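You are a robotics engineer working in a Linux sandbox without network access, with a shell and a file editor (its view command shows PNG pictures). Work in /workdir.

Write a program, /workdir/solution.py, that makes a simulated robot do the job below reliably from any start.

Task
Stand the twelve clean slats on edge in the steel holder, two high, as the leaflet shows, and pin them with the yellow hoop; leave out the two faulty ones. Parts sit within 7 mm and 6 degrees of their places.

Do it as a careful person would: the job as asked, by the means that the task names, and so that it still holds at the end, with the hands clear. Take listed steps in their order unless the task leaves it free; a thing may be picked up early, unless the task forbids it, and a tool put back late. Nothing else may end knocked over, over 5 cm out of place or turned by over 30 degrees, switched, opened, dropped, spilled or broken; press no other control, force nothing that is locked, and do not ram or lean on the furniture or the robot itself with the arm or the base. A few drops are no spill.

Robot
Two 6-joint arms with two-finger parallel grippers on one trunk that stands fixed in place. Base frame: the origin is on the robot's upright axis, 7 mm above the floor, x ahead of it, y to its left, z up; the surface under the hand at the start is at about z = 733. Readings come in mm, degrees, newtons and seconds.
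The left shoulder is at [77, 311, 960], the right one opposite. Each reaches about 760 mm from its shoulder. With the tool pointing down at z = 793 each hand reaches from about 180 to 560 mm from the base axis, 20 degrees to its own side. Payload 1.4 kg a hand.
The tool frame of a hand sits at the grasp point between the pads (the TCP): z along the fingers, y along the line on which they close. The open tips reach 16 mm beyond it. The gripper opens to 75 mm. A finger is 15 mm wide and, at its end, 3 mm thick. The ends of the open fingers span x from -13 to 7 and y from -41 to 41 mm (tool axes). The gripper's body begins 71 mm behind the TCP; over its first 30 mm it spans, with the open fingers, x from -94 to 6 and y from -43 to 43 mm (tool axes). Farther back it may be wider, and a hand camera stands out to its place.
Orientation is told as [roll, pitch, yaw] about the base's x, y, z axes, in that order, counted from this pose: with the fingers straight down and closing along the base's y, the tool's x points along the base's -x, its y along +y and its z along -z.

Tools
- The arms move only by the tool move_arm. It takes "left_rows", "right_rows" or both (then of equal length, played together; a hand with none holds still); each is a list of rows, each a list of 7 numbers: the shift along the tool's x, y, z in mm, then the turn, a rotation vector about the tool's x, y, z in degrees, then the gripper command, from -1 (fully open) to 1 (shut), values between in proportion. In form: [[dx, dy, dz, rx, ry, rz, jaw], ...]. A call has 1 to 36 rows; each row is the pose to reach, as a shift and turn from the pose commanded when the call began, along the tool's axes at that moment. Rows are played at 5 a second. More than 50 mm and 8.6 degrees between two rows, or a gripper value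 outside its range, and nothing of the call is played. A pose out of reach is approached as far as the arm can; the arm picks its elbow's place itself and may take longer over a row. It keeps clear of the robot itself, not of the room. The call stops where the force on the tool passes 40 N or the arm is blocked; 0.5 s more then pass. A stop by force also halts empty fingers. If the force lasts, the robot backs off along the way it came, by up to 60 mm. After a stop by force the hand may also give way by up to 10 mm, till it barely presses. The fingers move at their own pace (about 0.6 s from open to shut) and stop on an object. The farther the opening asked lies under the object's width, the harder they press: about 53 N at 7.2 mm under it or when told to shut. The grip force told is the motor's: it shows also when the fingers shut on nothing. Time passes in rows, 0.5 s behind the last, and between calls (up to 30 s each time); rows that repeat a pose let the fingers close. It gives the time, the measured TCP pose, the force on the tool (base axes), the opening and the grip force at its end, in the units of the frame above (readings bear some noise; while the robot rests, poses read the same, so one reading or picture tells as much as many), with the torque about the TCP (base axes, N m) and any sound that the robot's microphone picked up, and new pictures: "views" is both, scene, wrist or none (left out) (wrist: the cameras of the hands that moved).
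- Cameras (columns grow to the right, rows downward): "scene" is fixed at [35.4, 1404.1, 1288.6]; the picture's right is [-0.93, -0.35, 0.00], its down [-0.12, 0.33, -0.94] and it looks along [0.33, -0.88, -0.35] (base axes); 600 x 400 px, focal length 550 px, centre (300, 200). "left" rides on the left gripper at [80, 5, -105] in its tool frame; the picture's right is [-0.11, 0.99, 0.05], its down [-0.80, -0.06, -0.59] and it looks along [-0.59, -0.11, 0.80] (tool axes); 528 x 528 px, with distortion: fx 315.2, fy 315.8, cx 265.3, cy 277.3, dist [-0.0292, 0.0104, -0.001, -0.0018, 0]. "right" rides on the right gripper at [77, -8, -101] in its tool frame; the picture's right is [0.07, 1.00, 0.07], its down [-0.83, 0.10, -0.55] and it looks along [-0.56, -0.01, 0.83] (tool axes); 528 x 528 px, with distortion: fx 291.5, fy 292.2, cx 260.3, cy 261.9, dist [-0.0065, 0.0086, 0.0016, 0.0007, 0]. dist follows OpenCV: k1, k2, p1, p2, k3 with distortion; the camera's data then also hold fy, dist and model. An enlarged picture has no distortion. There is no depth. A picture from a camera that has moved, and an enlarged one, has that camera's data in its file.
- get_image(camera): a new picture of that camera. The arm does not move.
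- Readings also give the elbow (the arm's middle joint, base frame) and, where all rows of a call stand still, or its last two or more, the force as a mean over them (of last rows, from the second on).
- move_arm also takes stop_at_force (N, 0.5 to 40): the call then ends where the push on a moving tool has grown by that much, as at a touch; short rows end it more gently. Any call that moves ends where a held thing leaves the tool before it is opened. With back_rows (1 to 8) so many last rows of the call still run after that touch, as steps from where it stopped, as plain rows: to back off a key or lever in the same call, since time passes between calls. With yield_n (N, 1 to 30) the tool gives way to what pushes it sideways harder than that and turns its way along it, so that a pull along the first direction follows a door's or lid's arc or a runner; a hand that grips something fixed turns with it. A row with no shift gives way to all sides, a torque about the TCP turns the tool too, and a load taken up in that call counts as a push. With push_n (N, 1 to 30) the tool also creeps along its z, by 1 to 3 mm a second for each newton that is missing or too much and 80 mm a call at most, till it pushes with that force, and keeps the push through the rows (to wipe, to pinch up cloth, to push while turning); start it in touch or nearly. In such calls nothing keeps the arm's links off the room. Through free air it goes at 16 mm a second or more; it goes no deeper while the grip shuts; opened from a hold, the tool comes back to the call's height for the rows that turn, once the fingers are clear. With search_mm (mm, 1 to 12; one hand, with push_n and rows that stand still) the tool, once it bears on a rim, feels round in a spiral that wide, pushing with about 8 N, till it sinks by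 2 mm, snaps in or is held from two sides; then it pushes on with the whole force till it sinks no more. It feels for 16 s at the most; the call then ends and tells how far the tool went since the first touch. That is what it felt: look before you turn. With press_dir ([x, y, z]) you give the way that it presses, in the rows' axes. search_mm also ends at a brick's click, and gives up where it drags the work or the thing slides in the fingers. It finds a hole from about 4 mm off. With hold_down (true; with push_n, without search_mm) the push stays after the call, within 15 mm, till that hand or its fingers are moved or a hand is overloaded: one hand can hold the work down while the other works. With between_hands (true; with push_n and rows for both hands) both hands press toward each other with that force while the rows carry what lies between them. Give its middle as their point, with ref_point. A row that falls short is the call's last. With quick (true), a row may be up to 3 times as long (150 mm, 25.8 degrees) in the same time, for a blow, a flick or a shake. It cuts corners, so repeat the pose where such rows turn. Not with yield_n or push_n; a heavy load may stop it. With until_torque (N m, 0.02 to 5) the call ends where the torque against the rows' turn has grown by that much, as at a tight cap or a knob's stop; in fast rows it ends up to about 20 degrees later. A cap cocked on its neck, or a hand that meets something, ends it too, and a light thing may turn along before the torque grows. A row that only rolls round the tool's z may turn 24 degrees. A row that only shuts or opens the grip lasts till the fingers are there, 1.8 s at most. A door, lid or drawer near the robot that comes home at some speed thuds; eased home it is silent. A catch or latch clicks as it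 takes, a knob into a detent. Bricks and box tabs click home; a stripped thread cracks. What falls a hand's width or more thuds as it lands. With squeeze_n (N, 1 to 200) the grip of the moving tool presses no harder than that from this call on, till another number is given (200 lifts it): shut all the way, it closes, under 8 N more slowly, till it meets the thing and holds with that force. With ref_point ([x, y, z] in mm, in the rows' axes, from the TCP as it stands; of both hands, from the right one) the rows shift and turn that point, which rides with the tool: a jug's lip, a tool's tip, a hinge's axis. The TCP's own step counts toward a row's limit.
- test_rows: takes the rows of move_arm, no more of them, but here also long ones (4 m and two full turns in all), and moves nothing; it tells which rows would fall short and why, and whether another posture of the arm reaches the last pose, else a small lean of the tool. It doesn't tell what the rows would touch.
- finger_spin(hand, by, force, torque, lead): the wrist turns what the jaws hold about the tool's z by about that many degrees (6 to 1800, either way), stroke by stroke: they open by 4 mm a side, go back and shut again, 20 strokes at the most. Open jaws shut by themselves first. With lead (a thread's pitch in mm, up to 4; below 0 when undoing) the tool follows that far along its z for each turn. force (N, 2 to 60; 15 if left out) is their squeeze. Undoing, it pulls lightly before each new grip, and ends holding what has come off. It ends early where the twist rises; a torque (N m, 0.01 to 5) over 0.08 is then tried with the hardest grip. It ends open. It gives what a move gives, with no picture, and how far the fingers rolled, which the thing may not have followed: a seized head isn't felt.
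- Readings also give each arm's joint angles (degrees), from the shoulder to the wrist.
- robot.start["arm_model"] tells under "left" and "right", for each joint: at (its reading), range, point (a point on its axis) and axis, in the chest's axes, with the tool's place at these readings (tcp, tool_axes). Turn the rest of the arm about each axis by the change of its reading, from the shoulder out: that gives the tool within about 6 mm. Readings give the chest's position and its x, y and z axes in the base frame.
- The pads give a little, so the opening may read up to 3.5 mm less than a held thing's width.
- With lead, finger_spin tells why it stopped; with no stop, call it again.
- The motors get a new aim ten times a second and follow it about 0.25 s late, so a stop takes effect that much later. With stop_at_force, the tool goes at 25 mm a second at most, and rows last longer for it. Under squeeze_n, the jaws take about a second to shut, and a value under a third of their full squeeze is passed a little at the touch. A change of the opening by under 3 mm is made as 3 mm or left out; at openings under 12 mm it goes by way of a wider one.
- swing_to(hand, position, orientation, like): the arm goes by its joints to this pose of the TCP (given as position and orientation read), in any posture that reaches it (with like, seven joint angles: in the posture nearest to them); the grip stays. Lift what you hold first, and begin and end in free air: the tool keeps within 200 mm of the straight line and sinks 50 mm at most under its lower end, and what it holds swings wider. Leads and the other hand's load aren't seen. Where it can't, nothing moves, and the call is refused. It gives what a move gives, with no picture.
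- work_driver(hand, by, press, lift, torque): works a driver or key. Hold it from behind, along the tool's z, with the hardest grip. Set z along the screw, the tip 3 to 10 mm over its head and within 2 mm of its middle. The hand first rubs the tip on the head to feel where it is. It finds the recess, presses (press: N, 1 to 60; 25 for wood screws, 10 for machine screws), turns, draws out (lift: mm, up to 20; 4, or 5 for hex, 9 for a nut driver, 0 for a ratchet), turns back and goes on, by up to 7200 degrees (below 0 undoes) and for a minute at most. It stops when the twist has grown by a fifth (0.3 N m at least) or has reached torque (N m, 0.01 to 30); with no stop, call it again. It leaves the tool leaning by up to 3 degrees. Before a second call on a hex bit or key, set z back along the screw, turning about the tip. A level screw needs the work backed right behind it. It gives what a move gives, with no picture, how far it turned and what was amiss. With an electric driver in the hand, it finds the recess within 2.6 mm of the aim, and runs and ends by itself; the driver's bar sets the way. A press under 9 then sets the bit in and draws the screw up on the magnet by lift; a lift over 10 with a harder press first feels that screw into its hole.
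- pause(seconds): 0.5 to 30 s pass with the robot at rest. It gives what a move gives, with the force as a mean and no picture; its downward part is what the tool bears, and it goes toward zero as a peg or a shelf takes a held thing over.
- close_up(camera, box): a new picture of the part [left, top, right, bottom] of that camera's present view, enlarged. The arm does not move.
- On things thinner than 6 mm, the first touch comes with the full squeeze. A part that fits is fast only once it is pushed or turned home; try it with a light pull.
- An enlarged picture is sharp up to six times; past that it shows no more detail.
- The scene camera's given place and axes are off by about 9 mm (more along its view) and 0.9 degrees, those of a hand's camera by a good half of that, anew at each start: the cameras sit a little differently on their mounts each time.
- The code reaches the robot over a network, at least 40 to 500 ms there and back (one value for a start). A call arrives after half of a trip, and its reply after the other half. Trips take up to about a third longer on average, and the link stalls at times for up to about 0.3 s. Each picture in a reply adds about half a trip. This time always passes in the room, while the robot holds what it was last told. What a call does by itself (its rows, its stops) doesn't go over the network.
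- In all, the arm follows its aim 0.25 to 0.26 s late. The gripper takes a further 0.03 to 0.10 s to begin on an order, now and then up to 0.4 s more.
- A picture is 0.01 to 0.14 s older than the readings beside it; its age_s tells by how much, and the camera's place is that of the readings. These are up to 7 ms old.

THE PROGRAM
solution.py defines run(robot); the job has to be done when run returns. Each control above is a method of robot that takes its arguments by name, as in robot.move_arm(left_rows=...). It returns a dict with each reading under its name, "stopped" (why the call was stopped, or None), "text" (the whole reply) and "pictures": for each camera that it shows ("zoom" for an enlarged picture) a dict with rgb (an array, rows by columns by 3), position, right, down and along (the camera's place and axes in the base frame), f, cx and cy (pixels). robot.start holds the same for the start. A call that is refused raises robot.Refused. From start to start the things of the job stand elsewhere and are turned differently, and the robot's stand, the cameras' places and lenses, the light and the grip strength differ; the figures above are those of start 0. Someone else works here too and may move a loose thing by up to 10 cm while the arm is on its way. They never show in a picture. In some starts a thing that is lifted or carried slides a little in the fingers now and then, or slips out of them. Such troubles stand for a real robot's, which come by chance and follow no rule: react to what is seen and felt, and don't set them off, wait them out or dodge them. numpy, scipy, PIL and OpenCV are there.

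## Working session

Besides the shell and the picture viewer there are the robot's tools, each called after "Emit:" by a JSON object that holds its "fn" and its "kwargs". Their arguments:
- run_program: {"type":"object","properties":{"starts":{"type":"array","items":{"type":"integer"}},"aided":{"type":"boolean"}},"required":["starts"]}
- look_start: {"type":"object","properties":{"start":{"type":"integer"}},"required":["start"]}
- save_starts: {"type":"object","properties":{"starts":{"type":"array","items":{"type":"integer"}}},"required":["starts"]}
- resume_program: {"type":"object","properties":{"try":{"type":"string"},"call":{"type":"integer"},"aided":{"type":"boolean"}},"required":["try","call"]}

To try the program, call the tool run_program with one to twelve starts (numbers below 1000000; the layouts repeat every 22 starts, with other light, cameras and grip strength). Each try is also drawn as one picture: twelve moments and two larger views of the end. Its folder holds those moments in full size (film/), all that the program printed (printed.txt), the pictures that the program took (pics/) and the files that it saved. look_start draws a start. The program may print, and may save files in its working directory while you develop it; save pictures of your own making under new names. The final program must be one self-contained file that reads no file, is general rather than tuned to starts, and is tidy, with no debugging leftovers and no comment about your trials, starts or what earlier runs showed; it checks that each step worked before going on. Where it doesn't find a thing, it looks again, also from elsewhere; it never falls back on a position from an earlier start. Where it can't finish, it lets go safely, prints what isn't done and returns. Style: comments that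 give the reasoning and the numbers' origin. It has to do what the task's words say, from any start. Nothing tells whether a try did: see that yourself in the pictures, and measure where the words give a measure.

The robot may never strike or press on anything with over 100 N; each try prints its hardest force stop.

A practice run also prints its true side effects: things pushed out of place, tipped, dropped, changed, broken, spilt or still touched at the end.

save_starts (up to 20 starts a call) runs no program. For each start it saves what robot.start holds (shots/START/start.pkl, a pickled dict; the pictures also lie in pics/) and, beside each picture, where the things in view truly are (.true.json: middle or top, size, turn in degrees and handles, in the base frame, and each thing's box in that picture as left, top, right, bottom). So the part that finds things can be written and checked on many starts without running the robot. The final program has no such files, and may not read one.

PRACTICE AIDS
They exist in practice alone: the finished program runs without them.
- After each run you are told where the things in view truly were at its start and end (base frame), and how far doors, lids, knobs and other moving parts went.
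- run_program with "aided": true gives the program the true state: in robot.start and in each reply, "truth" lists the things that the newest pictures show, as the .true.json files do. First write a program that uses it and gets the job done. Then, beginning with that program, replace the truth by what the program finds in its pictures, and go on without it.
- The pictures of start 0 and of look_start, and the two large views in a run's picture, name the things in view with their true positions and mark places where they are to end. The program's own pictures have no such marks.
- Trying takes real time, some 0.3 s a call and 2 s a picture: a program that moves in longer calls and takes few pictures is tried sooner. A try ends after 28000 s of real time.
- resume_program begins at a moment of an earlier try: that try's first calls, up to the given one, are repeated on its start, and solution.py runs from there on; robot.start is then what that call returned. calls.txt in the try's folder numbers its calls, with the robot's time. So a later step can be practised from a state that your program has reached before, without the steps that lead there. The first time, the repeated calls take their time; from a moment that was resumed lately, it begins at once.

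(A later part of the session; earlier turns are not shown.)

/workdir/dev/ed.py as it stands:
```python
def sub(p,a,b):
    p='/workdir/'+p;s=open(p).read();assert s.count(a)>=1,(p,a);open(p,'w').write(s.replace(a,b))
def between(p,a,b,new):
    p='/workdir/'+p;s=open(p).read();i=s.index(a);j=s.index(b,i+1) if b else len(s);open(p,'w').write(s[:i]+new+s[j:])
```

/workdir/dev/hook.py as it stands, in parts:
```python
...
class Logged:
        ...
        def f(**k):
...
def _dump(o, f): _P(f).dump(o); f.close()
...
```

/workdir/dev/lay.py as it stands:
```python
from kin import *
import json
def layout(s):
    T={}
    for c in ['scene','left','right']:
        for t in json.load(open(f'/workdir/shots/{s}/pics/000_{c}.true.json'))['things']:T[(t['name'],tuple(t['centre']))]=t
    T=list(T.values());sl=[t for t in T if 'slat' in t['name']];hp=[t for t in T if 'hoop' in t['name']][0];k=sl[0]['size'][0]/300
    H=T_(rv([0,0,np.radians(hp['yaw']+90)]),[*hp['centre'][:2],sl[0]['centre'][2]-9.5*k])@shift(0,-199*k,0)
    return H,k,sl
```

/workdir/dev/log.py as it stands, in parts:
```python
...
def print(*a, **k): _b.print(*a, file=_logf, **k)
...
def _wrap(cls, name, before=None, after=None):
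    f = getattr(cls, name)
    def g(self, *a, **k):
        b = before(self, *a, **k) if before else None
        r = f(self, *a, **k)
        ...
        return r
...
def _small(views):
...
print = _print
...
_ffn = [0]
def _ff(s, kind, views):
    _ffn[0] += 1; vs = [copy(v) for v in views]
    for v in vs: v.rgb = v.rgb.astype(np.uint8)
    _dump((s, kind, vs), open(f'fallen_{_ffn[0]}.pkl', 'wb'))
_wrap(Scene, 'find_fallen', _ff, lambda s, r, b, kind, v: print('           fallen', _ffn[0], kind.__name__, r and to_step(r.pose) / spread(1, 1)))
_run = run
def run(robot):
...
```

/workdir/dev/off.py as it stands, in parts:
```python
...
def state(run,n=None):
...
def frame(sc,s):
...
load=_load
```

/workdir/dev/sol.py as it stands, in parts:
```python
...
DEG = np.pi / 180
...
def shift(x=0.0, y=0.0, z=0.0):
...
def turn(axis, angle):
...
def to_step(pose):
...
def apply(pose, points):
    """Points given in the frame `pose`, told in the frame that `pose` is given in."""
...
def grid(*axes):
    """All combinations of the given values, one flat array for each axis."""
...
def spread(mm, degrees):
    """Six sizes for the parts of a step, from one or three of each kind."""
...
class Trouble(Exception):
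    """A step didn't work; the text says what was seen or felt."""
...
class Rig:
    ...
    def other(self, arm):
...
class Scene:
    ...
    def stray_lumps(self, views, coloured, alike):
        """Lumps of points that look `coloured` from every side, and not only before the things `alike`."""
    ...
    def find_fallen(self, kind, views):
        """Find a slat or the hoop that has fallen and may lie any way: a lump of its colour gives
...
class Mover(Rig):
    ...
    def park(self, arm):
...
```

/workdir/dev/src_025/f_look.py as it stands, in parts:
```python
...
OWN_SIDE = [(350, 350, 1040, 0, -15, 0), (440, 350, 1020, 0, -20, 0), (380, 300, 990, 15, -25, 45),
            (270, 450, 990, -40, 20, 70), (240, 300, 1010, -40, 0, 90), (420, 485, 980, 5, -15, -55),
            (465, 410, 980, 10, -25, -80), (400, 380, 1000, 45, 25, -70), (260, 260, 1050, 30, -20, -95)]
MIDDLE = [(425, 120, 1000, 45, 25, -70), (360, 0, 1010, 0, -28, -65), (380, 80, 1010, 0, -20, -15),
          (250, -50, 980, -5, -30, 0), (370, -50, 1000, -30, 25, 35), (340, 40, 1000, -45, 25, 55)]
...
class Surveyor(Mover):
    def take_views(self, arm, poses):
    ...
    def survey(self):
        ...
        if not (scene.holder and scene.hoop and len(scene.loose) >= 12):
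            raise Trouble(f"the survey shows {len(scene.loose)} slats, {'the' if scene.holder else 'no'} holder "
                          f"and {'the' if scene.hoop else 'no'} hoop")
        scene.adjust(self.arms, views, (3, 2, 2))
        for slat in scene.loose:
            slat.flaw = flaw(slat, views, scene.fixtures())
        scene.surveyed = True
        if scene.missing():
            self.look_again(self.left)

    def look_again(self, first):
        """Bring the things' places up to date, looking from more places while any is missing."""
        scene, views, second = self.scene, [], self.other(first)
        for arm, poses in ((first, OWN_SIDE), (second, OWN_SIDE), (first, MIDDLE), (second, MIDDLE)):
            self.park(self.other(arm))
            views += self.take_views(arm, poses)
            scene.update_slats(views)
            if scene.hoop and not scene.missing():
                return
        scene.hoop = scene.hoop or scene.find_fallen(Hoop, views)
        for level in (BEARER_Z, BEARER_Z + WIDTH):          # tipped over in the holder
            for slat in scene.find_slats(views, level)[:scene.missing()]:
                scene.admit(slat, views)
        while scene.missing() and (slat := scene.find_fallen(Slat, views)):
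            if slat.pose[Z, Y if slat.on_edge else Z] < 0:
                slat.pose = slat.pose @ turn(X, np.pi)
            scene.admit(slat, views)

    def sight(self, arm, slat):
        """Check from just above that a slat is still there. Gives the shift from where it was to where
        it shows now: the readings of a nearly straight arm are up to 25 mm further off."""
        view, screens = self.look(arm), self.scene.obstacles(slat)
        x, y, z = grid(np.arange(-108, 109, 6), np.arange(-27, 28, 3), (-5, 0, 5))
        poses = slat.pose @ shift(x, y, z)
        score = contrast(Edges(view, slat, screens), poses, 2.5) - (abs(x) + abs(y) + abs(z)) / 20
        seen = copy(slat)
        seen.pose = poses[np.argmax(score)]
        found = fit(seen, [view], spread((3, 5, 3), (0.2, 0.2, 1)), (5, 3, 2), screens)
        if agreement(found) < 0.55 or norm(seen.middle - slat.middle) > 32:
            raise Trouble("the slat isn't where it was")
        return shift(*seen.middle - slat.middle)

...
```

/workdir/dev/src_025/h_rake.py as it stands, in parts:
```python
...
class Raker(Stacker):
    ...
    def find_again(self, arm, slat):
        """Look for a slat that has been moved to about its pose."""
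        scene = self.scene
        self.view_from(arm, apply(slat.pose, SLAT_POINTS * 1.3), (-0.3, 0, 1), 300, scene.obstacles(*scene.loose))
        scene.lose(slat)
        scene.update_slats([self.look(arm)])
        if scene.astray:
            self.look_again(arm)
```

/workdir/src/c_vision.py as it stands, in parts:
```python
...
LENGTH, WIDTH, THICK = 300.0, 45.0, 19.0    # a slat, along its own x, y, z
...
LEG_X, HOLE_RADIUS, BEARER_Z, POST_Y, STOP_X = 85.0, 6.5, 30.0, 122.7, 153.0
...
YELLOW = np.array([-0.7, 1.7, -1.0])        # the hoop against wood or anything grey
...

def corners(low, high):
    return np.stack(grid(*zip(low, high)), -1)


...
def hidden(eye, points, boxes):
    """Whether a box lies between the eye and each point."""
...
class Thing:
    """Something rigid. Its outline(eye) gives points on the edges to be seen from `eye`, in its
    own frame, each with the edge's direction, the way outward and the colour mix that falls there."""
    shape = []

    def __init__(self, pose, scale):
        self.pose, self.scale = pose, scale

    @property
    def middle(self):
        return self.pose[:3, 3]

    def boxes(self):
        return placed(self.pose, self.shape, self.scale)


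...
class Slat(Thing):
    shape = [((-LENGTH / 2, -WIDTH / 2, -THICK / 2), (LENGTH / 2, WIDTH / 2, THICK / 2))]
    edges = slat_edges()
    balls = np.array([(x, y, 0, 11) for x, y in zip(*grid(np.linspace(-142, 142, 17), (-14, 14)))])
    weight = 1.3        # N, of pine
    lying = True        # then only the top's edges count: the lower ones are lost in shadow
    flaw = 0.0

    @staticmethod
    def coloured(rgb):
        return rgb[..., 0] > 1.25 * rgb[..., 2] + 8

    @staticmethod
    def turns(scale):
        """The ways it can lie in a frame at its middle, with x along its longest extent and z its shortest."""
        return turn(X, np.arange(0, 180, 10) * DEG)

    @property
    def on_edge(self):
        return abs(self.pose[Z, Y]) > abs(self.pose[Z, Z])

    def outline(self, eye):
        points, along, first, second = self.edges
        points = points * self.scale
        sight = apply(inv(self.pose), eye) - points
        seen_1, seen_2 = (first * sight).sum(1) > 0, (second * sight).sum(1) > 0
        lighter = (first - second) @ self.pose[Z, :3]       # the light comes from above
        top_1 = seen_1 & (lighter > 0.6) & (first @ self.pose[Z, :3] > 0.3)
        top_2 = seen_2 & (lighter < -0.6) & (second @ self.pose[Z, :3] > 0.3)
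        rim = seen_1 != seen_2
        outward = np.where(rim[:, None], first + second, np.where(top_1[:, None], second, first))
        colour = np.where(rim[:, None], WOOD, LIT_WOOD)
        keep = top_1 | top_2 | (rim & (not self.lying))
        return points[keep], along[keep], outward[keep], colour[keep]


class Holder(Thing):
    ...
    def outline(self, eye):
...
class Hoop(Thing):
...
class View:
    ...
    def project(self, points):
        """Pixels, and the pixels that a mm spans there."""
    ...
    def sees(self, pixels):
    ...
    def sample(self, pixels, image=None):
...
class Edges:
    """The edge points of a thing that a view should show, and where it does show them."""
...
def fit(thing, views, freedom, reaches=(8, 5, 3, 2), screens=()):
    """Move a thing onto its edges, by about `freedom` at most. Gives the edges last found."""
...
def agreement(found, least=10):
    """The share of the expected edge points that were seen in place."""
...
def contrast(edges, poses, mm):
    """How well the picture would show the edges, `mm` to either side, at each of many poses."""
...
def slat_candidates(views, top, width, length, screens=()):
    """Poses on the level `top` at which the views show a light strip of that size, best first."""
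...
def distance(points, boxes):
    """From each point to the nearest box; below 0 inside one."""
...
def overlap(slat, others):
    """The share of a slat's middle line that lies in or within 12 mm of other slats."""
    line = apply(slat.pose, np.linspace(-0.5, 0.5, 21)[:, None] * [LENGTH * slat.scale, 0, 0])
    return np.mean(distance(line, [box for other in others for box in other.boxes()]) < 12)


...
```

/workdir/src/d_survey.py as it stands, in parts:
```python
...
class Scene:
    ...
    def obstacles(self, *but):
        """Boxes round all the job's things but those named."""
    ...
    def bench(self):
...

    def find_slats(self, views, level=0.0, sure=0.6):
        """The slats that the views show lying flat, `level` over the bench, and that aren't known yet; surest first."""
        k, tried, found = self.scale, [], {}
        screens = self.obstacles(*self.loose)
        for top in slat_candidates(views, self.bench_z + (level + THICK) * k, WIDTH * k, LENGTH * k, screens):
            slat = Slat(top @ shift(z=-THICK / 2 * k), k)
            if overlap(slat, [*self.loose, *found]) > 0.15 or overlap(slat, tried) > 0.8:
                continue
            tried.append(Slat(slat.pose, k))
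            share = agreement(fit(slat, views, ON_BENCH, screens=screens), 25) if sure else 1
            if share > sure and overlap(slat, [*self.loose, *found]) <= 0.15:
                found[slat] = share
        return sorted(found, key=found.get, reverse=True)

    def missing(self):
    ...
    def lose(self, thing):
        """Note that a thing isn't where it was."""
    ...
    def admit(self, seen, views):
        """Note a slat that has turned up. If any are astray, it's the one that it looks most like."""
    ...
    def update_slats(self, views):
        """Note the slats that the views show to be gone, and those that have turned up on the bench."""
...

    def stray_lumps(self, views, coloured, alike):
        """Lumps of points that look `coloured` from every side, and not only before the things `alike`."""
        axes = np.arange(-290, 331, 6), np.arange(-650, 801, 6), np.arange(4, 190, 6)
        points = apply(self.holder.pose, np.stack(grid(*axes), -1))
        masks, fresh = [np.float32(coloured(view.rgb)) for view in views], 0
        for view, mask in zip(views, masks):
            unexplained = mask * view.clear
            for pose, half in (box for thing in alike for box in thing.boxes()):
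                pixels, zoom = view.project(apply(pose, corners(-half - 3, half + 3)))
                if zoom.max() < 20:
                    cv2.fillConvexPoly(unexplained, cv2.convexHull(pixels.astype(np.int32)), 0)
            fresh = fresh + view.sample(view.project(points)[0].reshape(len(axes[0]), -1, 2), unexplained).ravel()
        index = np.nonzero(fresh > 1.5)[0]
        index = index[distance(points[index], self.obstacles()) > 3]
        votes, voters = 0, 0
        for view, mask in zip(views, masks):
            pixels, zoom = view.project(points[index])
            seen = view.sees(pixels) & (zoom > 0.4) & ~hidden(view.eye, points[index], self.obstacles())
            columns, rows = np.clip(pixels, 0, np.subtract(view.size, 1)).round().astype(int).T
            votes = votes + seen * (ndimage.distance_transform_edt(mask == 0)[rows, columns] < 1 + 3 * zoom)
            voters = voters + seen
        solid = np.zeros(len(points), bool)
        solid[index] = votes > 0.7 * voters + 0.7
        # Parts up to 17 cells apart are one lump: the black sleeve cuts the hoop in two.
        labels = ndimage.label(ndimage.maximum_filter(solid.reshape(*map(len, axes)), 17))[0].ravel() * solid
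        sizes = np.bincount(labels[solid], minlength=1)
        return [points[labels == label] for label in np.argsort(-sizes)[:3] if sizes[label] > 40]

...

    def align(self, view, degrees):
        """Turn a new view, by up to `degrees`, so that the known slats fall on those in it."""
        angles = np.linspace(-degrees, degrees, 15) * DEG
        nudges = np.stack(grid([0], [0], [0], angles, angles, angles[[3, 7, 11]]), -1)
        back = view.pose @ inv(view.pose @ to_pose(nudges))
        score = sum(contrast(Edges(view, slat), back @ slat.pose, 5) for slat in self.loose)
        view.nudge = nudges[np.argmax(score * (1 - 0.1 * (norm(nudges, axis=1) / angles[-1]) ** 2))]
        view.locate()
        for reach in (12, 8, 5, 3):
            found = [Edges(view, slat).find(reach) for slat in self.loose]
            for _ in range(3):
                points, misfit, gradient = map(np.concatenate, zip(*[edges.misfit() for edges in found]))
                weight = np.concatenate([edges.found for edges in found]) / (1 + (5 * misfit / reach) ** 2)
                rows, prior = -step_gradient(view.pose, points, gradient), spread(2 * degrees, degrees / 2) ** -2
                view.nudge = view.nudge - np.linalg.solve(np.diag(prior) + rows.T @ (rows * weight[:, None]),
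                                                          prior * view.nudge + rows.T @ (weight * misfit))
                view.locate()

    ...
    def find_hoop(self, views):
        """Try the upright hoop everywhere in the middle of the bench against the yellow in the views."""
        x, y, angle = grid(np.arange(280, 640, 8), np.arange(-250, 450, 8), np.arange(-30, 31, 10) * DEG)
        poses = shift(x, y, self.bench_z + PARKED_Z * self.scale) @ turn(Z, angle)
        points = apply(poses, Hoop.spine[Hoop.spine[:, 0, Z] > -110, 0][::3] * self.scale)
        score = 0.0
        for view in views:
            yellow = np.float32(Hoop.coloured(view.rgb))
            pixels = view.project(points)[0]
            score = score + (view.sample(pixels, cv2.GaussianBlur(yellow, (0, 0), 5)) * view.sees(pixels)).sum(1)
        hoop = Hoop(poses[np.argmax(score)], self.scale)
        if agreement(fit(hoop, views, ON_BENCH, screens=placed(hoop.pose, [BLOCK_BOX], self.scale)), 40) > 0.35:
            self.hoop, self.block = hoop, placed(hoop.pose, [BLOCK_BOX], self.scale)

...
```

```bash
cd /workdir; export OMP_NUM_THREADS=1 OPENBLAS_NUM_THREADS=1; grep -H "fallen" runs/026_start*/log.txt | sed -E 's/ +/ /g; s/runs.026_start//; s/.log.txt//; s/ fallen//; s/ Slat//' | tr '\n' ';' | cut -c1-1500; echo; cat > dev/g1.py <<'E'
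from off import *
for a in sys.argv[1:]:
    n,i=a.split(':')
    s,kind,views=load(f'/workdir/runs/026_start{n}/fallen_{i}.pkl')
    for v in views: v.rgb=v.rgb.astype(np.float32)
    L=s.stray_lumps(views,kind.coloured,[*s.loose,*s.stack,s.hoop])
    t=time.time();h=s.find_fallen(kind,views)
    print(a,round(time.time()-t),[(len(l),l.mean(0).round(),np.ptp(l,axis=0).round()) for l in L], h and to_step(h.pose)/spread(1,1))
E
cd dev; python3 g1.py 89:1 90:1 90:4 91:1 95:1 | sed 's/array//g'
```

```text
89: 1 None;89: 2 None;89: 3 None;89: 4 None;89: 5 None;89: 6 None;89: 7 None;89: 8 None;90: 1 None;90: 2 None;90: 3 None;90: 4 None;90: 5 None;90: 6 None;90: 7 None;90: 8 None;90: 9 None;91: 1 None;91: 2 None;91: 3 None;91: 4 None;91: 5 None;91: 6 None;91: 7 None;95: 1 None;95: 2 None;95: 3 None;95: 4 None;95: 5 None;95: 6 None;95: 7 None;

89:1 11 [(10965, ([242.,  44., 780.]), ([353., 836., 180.])), (5035, ([731., 134., 815.]), ([255., 372., 180.])), (420, ([720., 549., 823.]), ([ 73., 114.,  66.]))] None
90:1 10 [(8134, ([479.,   9., 788.]), ([614., 692., 180.])), (517, ([583., 637., 792.]), ([ 45., 106.,  90.])), (84, ([ 840., -434.,  831.]), ([32., 32., 66.]))] None
90:4 10 [(15069, ([412., -59., 790.]), ([613., 726., 180.])), (765, ([587., 640., 791.]), ([ 65., 112.,  96.]))] None
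91:1 11 [(7676, ([557., 178., 811.]), ([627., 787., 180.])), (731, ([798., 489., 806.]), ([132., 180.,  96.])), (715, ([ 817., -560.,  839.]), ([103., 108.,  90.]))] None
95:1 13 [(21277, ([291., 335., 806.]), ([635., 842., 180.])), (2881, ([772., -81., 810.]), ([176., 348., 180.])), (544, ([ 745., -643.,  842.]), ([100., 106.,  90.]))] None
```

```bash
cd /workdir/dev; export OMP_NUM_THREADS=1 OPENBLAS_NUM_THREADS=1; cat > g4.py <<'E'
from off import *
from lay import layout
out=[]
for d in sorted(glob.glob('/workdir/runs/02[256]_start*')):
    run=d.split('/')[-1];s=int(run.split('start')[1])
    n=min(int(re.findall(r'state_(\d+)',f)[0]) for f in glob.glob(d+'/state_*'))
    m=state(run,n);F=frame(m.scene,s%22);T=layout(s%22)[2]
    e=[min(norm(t['centre']-apply(F,x.middle)) for t in T) for x in m.scene.loose]
    out.append(f'{s}:{n}:{max(e):.0f}')
print(' '.join(out))
E
python3 g4.py; cd ..; grep -h "sight \[" runs/02[25]_start*/log.txt | python3 -c "
import sys,re,numpy as np
A=np.array([[float(x) for x in re.search(r'\[(.*?)\] (\S+) bend (\d+)',l).expand(r'\1 \2 \3').split()] for l in sys.stdin]);np.set_printoptions(precision=1,suppress=True);print(len(A));print(A[np.linalg.norm(A[:,:3],axis=1)>9])"
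```

```text
66:67:2 67:67:2 68:67:2 69:67:1 70:67:3 71:67:2 72:67:1 73:67:2 74:67:2 75:67:2 76:67:1 84:67:1 106:67:2 37:67:2 77:67:2 78:67:1 79:67:1 80:67:20 81:67:3 82:67:2 83:67:2 85:67:2 86:67:1 87:67:3 88:67:2 89:67:1 90:67:1 91:67:2 92:67:3 93:67:1 94:67:2 95:67:2
338
[[25.1 -0.4 -0.1  1.  58. ]]
```

```bash
cd /workdir; f() { sed -n "/$2/,\$p" runs/026_start$1/log.txt | grep -vE "^  @|^\[state|gone \[\] new \[\]|RECOVER|fallen" | sed -E 's/array//g; s/ +/ /g; s/ hoop \[.*//' | head -$3 | cut -c1-130; }; f 91 "FAULT moved" 19; f 91 "FAULT above" 16; grep -B3 ^STOP runs/026_start91/log.txt | cut -c1-150; f 95 "FAULT moved" 8
```

```text
FAULT moved 2 120
 120 212 pick right [ 493.8 -402.3 751.5] along 20.0 spare 22.7
 122 218 sight [-0. -5.3 -1. ] 1.0 bend 57
 129 228 held right True [-27.7 -0. 3.7 0. -0.2 -0.1] [(42, 69)] open 45.2
 134 234 place 2 left along -31.0 out 0.0 spare 18.1
 137 242 held left True [ 1.8 0. -0.5 0. -4.3 -0. ] [(30, 67)] open 18.6
 148 256 seen 2 [-7. -0.7 -0.1 0.1 0. -1.2] 0.97 62
 148 256 push 2 (-150.0, 0, -5) 0 2
 156 267 seen 2 [-3.1 -0.5 -0.3 0.1 0. -0.9] 0.97 61
 156 267 pick left [485. 185.8 751.5] along 20.0 spare 14.8
 158 274 sight [ 0.7 -0.1 -0.8] 1.0 bend 72
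FAULT lift 3 162
Mishap: injected
 176 303 seen 3 None 0.26 66
 178 305 seen 2 [-2.6 -0.1 -0.3 0.1 0. -1.3] 0.97 61
 update gone [] new [(([480.1, 187.1]), 0.0)] missing 0
 200 346 seen 2 [-1.9 0.5 0.1 0.1 -0.1 -1.3] 1.0 61
 200 346 push 2 (0, -9.5, -14.5) 1 2.5
 210 369 seen 2 None 1.0 52
FAULT above 7 401
Mishap: injected
 415 753 seen 7 [-22.2 4.8 -0. 0. 0. -0.1] 0.62 37
 441 794 seen 7 None 0.55 38
Mishap: slat 8 doesn't stand in its place
 453 811 seen 7 None 0.59 37
 455 813 seen 6 [-3.1 -0.1 0. -0. -0. -0.1] 0.86 56
 525 957 seen 6 [-3.8 0.2 -0. -0. -0. -0. ] 0.82 56
 525 957 recovered 7 astray 1 odd []
 525 957 pick right [ 491.8 -156.2 751.5] along 20.0 spare 29.7
 527 964 sight [ 1.2 -0. -0. ] 1.0 bend 64
 531 968 lay [ 431.8 -276.2 751.5]
 update gone [] new [(([ 429.6, -274.4]), 0.15)] missing 1
 605 1098 rake right [710.4 -85.7 751.5] -> [ 727.3 -252.9 751.5] 12
 update gone [] new [(([715.4, -87.2]), 0.0)] missing 1
 680 1252 rake right [715.4 -87.2 751.5] -> [ 734.1 -240.1 751.5] 11
 963  1846   held left True [ 3.4  0.  -1.7 -0.1 -0.2  0. ] [(43, 63)] open 45.2
 967  1851  place 8 right along -41.0 out 0.0 spare 48.9
 970  1862   held right True [ 1.7 -0.1 -1.4  0.1  0.6  0.1] [(63, 73)] open 18.6
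STOP 978 stopped in row 1 (right hand): the force on the tool passed its limit at 123 N (the readings are from after the stop); the commanded pose is 
FAULT moved 2 120
 120 228 pick right [ 395. -474.4 748.6] along 9.0 spare 20.4
 122 234 sight [-0. 6.5 -0.1] 1.0 bend 72
 129 245 held right True [-3.2 -0. -1.9 -0. -0.2 0. ] [(29, 55)] open 41.4
 134 252 place 2 left along -37.0 out 0.0 spare 22.5
 137 261 held left True [ 0.3 -0. 1.4 0.1 2. -0. ] [(32, 68)] open 17.5
 152 281 seen 2 None 0.13 67
Mishap: slat 3 doesn't stand in its place
```

```bash
cd /workdir; export OMP_NUM_THREADS=1 OPENBLAS_NUM_THREADS=1; python3 - <<'E'
import sys; sys.path.insert(0,'dev')
from ed import *
sub('src/d_survey.py','''    def find_slats(self, views, level=0.0, sure=0.6):
        """The slats that the views show lying flat, `level` over the bench, and that aren't known yet; surest first."""''','''    def find_slats(self, views, sure=0.6):
        """The slats that the views show lying flat on the bench and that aren't known yet, surest first."""''')
sub('src/d_survey.py','self.bench_z + (level + THICK) * k, WIDTH * k','self.bench_z + THICK * k, WIDTH * k')
between('src/d_survey.py','    def stray_lumps(','    def align(','''    def find_fallen_slat(self, views):
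        """A slat that has fallen may lie flat or on edge, on top of anything, and somewhat aslant."""
        k, screens, shares = self.scale, self.obstacles(), {None: 0.55}
        ways = (WIDTH, THICK, 0), (THICK, WIDTH, 90 * DEG)
        for level in (0, 10, THICK, BEARER_Z, 45, 60, BEARER_Z + WIDTH, 98, BEARER_Z + 2 * WIDTH):
            for across, high, roll in ways:
                tried = []
                for top in slat_candidates(views, self.bench_z + (level + high) * k, across * k, LENGTH * k, screens):
                    slat = Slat(top @ shift(z=-high / 2 * k) @ turn(X, roll), k)
                    if len(tried) < 4 and overlap(slat, tried) < 0.8 and slat.room(screens) > 3:
                        tried.append(copy(slat))
                        fit(slat, views, spread(10, 4), (10, 6, 3), screens)
                        slat.lying = False
                        share = agreement(fit(slat, views, spread(3, 3), (3, 2), screens), 100)
                        shares[slat] = share * (slat.room(screens + self.bench()) > 5)
            if max(shares.values()) > 0.7:
                break
        return max(shares, key=shares.get)

    def yellow_lumps(self, views):
        """Lumps of points over the bench that look yellow from nearly every side, largest first."""
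        axes = np.arange(-290, 331, 6), np.arange(-650, 801, 6), np.arange(4, 190, 6)
        points = apply(self.holder.pose, np.stack(grid(*axes), -1))
        masks = {view: np.float32(is_yellow(view.rgb)) for view in views}
        count = sum(view.sample(view.project(points)[0].reshape(len(axes[0]), -1, 2), mask * view.clear)
                    for view, mask in masks.items())
        index, votes, voters = np.flatnonzero(count > 1.5), 0, 0
        for view, mask in masks.items():
            pixels, zoom = view.project(points[index])
            seen = view.sees(pixels) & (zoom > 0.4) & ~hidden(view.eye, points[index], self.obstacles())
            columns, rows = np.clip(pixels, 0, np.subtract(view.size, 1)).round().astype(int).T
            votes = votes + seen * (ndimage.distance_transform_edt(mask == 0)[rows, columns] < 1 + 3 * zoom)
            voters = voters + seen
        solid = np.zeros(len(points), bool)
        solid[index] = votes > 0.7 * (voters + 1)
        # Parts up to 17 cells apart are one lump: the black sleeve cuts the hoop in two.
        labels = ndimage.label(ndimage.maximum_filter(solid.reshape(*map(len, axes)), 17))[0].ravel() * solid
        sizes = np.bincount(labels[solid], minlength=1)
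        return [points[labels == label] for label in np.argsort(-sizes)[:3] if sizes[label] > 40]

    def find_fallen_hoop(self, views):
        """A yellow lump gives the hoop's middle and its plane; the turn in that is tried out against its edges."""
        screens = self.obstacles()
        for lump in self.yellow_lumps(views):
            axes = np.linalg.svd(lump - lump.mean(0), full_matrices=False)[2].T
            frame = shift(*axes @ np.percentile(lump @ axes, (2, 98), axis=0).mean(0))
            frame[:3, :3] = axes * np.linalg.det(axes)
            near, trials = [view for view in views if view.sees(view.project(lump)[0]).mean() > 0.6], {}
            for pose in frame @ turn(Z, np.arange(0, 360, 6) * DEG) @ turn(X, 90 * DEG) @ shift(z=75 * self.scale):
                hoop, poses = Hoop(pose, self.scale), shift(*grid(*[np.arange(-16, 17, 4)] * 3)) @ pose
                score = sum(contrast(Edges(view, hoop, screens), poses, 3) for view in near) + np.zeros(len(poses))
                hoop.pose, trials[hoop] = poses[np.argmax(score)], score.max()
            shares = {hoop: agreement(fit(hoop, near or views, spread(10, 8), (12, 8, 5, 3, 2), screens), 100)
                      for hoop in sorted(trials, key=trials.get)[-4:]}
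            if max(shares.values()) > 0.5:
                return max(shares, key=shares.get)
        return None

''')
between('src/c_vision.py','''    @staticmethod
    def coloured(rgb):
        return rgb[..., 0] > 1.25''','''    @property
    def on_edge''','')
sub('src/c_vision.py','''        return abs(self.pose[Z, Y]) > abs(self.pose[Z, Z])
''','''        return abs(self.pose[Z, Y]) > abs(self.pose[Z, Z])

    def core(self):
        """Points on its middle line, which is half its thickness from its faces."""
        return apply(self.pose, np.linspace(-0.5, 0.5, 21)[:, None] * [(LENGTH - THICK) * self.scale, 0, 0])

    def room(self, boxes):
        return distance(self.core(), boxes).min()
''')
sub('src/c_vision.py','''    line = apply(slat.pose, np.linspace(-0.5, 0.5, 21)[:, None] * [LENGTH * slat.scale, 0, 0])
    return np.mean(distance(line,''','''    return np.mean(distance(slat.core(),''')
between('src/c_vision.py','''    @staticmethod
    def coloured(rgb):
        return (rgb @ YELLOW''','''    def outline(self, eye):
        middle, along''','')
sub('src/c_vision.py','''def corners(low, high):''','''def is_yellow(rgb):
    return (rgb @ YELLOW > 12 + 0.2 * rgb[..., 1]) & (rgb[..., 0] > 0.9 * rgb[..., 1])


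def corners(low, high):''')
sub('src/d_survey.py','np.float32(Hoop.coloured(view.rgb))','np.float32(is_yellow(view.rgb))')
between('src/f_look.py','    def look_again(','    def sight(','''    def look_again(self):
        """Bring the things' places up to date, looking from more places while any is missing."""
        scene, views = self.scene, []
        for poses in (OWN_SIDE, MIDDLE):
            for arm in self.arms:
                self.park(self.other(arm))
                views += self.take_views(arm, poses)
            scene.update_slats(views)
            if scene.hoop and not scene.missing():
                return
        scene.hoop = scene.hoop or scene.find_fallen_hoop(views)
        while scene.missing() and (slat := scene.find_fallen_slat(views)):
            scene.admit(slat, views)

''')
sub('src/f_look.py','self.look_again(self.left)','self.look_again()')
sub('src/h_rake.py','self.look_again(arm)','self.look_again()')
sub('src/j_job.py','''        self.look_again(self.left)
''','''        self.look_again()
        if not scene.hoop or any(not slat.lying for slat in scene.astray):
            raise Trouble("something that has fallen can't be found, and may lie in the hands' way")
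''')
sub('src/f_look.py','''            raise Trouble("the slat isn't where it was")''','''            self.scene.lose(slat)
            raise Trouble("the slat isn't where it was")''')
between('dev/log.py','def _ff(','_run = run','''def _ff(s, views):
    _ffn[0] += 1; _dump((s, None, _small(views)), open(f'fallen_{_ffn[0]}.pkl', 'wb'))
for _n in ('find_fallen_slat', 'find_fallen_hoop'): _wrap(Scene, _n, _ff, lambda s, r, b, v: print('           fallen', _ffn[0], r and to_step(r.pose) / spread(1, 1)))
''')
E
./build.sh dev/hook.py dev/log.py; cat > dev/g1.py <<'E'
import off
from off import *
for a in sys.argv[1:]:
    r,n,i=a.split(':')
    s,kind,views=load(f'/workdir/runs/0{r}_start{n}/fallen_{i}.pkl')
    for v in views: v.rgb=v.rgb.astype(np.float32)
    S=[]
    def ag(f,l=10):
        r=agreement(f,l);S.append((round(r,2),f[0].thing.middle.round(),f[0].thing.on_edge,round(f[0].thing.room(s.obstacles()+s.bench()))));return r
    off.agreement=ag
    t=time.time();h=s.find_fallen_slat(views)
    print(a,round(time.time()-t),h and to_step(h.pose)/spread(1,1),len(S),sorted(S,key=lambda x:-x[0])[:3])
E
cd dev; (python3 g1.py 26:89:1 26:90:1 26:90:4 > /tmp/o1 & python3 g1.py 26:91:1 26:95:1 > /tmp/o2; wait); cat /tmp/o1 /tmp/o2 | sed 's/array//g'
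```

```text
26:89:1 10 [ 342.5 -188.2  760.2   89.4    5.9    6. ] 2 [(np.float64(0.98), ([ 343., -188.,  760.]), np.True_, 23), (np.float64(0.7), ([ 245., -201.,  760.]), np.True_, 23)]
26:90:1 10 [ 401.7 -100.1  754.8   88.8   10.2   10.4] 4 [(np.float64(0.94), ([ 402., -100.,  755.]), np.True_, 24), (np.float64(0.68), ([ 243., -137.,  755.]), np.True_, 23), (np.float64(0.68), ([ 243., -137.,  755.]), np.True_, 24)]
26:90:4 9 [ 375.8 -175.9  754.8   88.6   11.8   12. ] 4 [(np.float64(0.89), ([ 376., -176.,  755.]), np.True_, 24), (np.float64(0.88), ([ 362., -113.,  755.]), np.True_, 24), (np.float64(0.7), ([ 301., -196.,  755.]), np.True_, 24)]
26:91:1 63 None 10 [(np.float64(0.9), ([728., 337., 752.]), np.False_, -9), (np.float64(0.88), ([709., -86., 752.]), np.False_, -9), (np.float64(0.86), ([727., 336., 753.]), np.False_, -8)]
26:95:1 26 [563.5 364.6 766.5  -0.7  -0.1  23.4] 4 [(np.float64(0.9), ([676.,  89., 749.]), np.False_, -9), (np.float64(0.87), ([ 684., -382.,  750.]), np.False_, -9), (np.float64(0.79), ([564., 365., 766.]), np.False_, 9)]
```

```bash
cd /workdir && ls && ls dev src && cat build.sh && wc -l src/* && ls runs | tail -30
```

```text
__pycache__
build.sh
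dev
lay.png
lay.py
m.png
pics
runs
shots
solution.py
src
start0
dev:
a1.py
a2.py
a3.py
a4.py
a5.py
a6.py
a7.py
a8.py
a9.py
b1.py
b2.py
c1.py
c2.py
c3.py
c4.py
c5.py
c6.py
cal0.py
design.py
e1.py
e2.py
e3.py
e4.py
e5.py
ed.py
f1.py
fake.py
faults.txt
fh.py
fk.sh
g1.py
g2.py
g3.py
g4.py
good_025_dev.py
hook.py
kin.py
lay.py
log.py
mont.py
mounts.pkl
off.py
r1.py
r2.py
r3.py
r4.py
resume.txt
resume_do.py
sol.py
src_025
t_fault.py
t_fric.py
t_hoop.py
t_resume.py
vis0.py

src:
a_base.py
b_arm.py
c_vision.py
d_survey.py
e_paths.py
f_look.py
g_slats.py
h_rake.py
i_hoop.py
j_job.py
#!/bin/bash
# usage: build.sh [extra dev files]
cd /workdir; cat src/[a-y]_*.py "$@" > solution.py; cat src/[a-y]_*.py > dev/sol.py; python3 -m py_compile solution.py
    89 src/a_base.py
   281 src/b_arm.py
   388 src/c_vision.py
   251 src/d_survey.py
   186 src/e_paths.py
   129 src/f_look.py
   268 src/g_slats.py
   157 src/h_rake.py
   159 src/i_hoop.py
   178 src/j_job.py
  2086 total
022_start70
022_start71
022_start72
022_start73
022_start74
022_start75
022_start76
022_start84
023_start66
024_start73
025_start106
025_start37
025_start77
025_start78
025_start79
025_start80
025_start81
025_start82
025_start83
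025_start85
025_start86
025_start87
026_start88
026_start89
026_start90
026_start91
026_start92
026_start93
026_start94
026_start95
```

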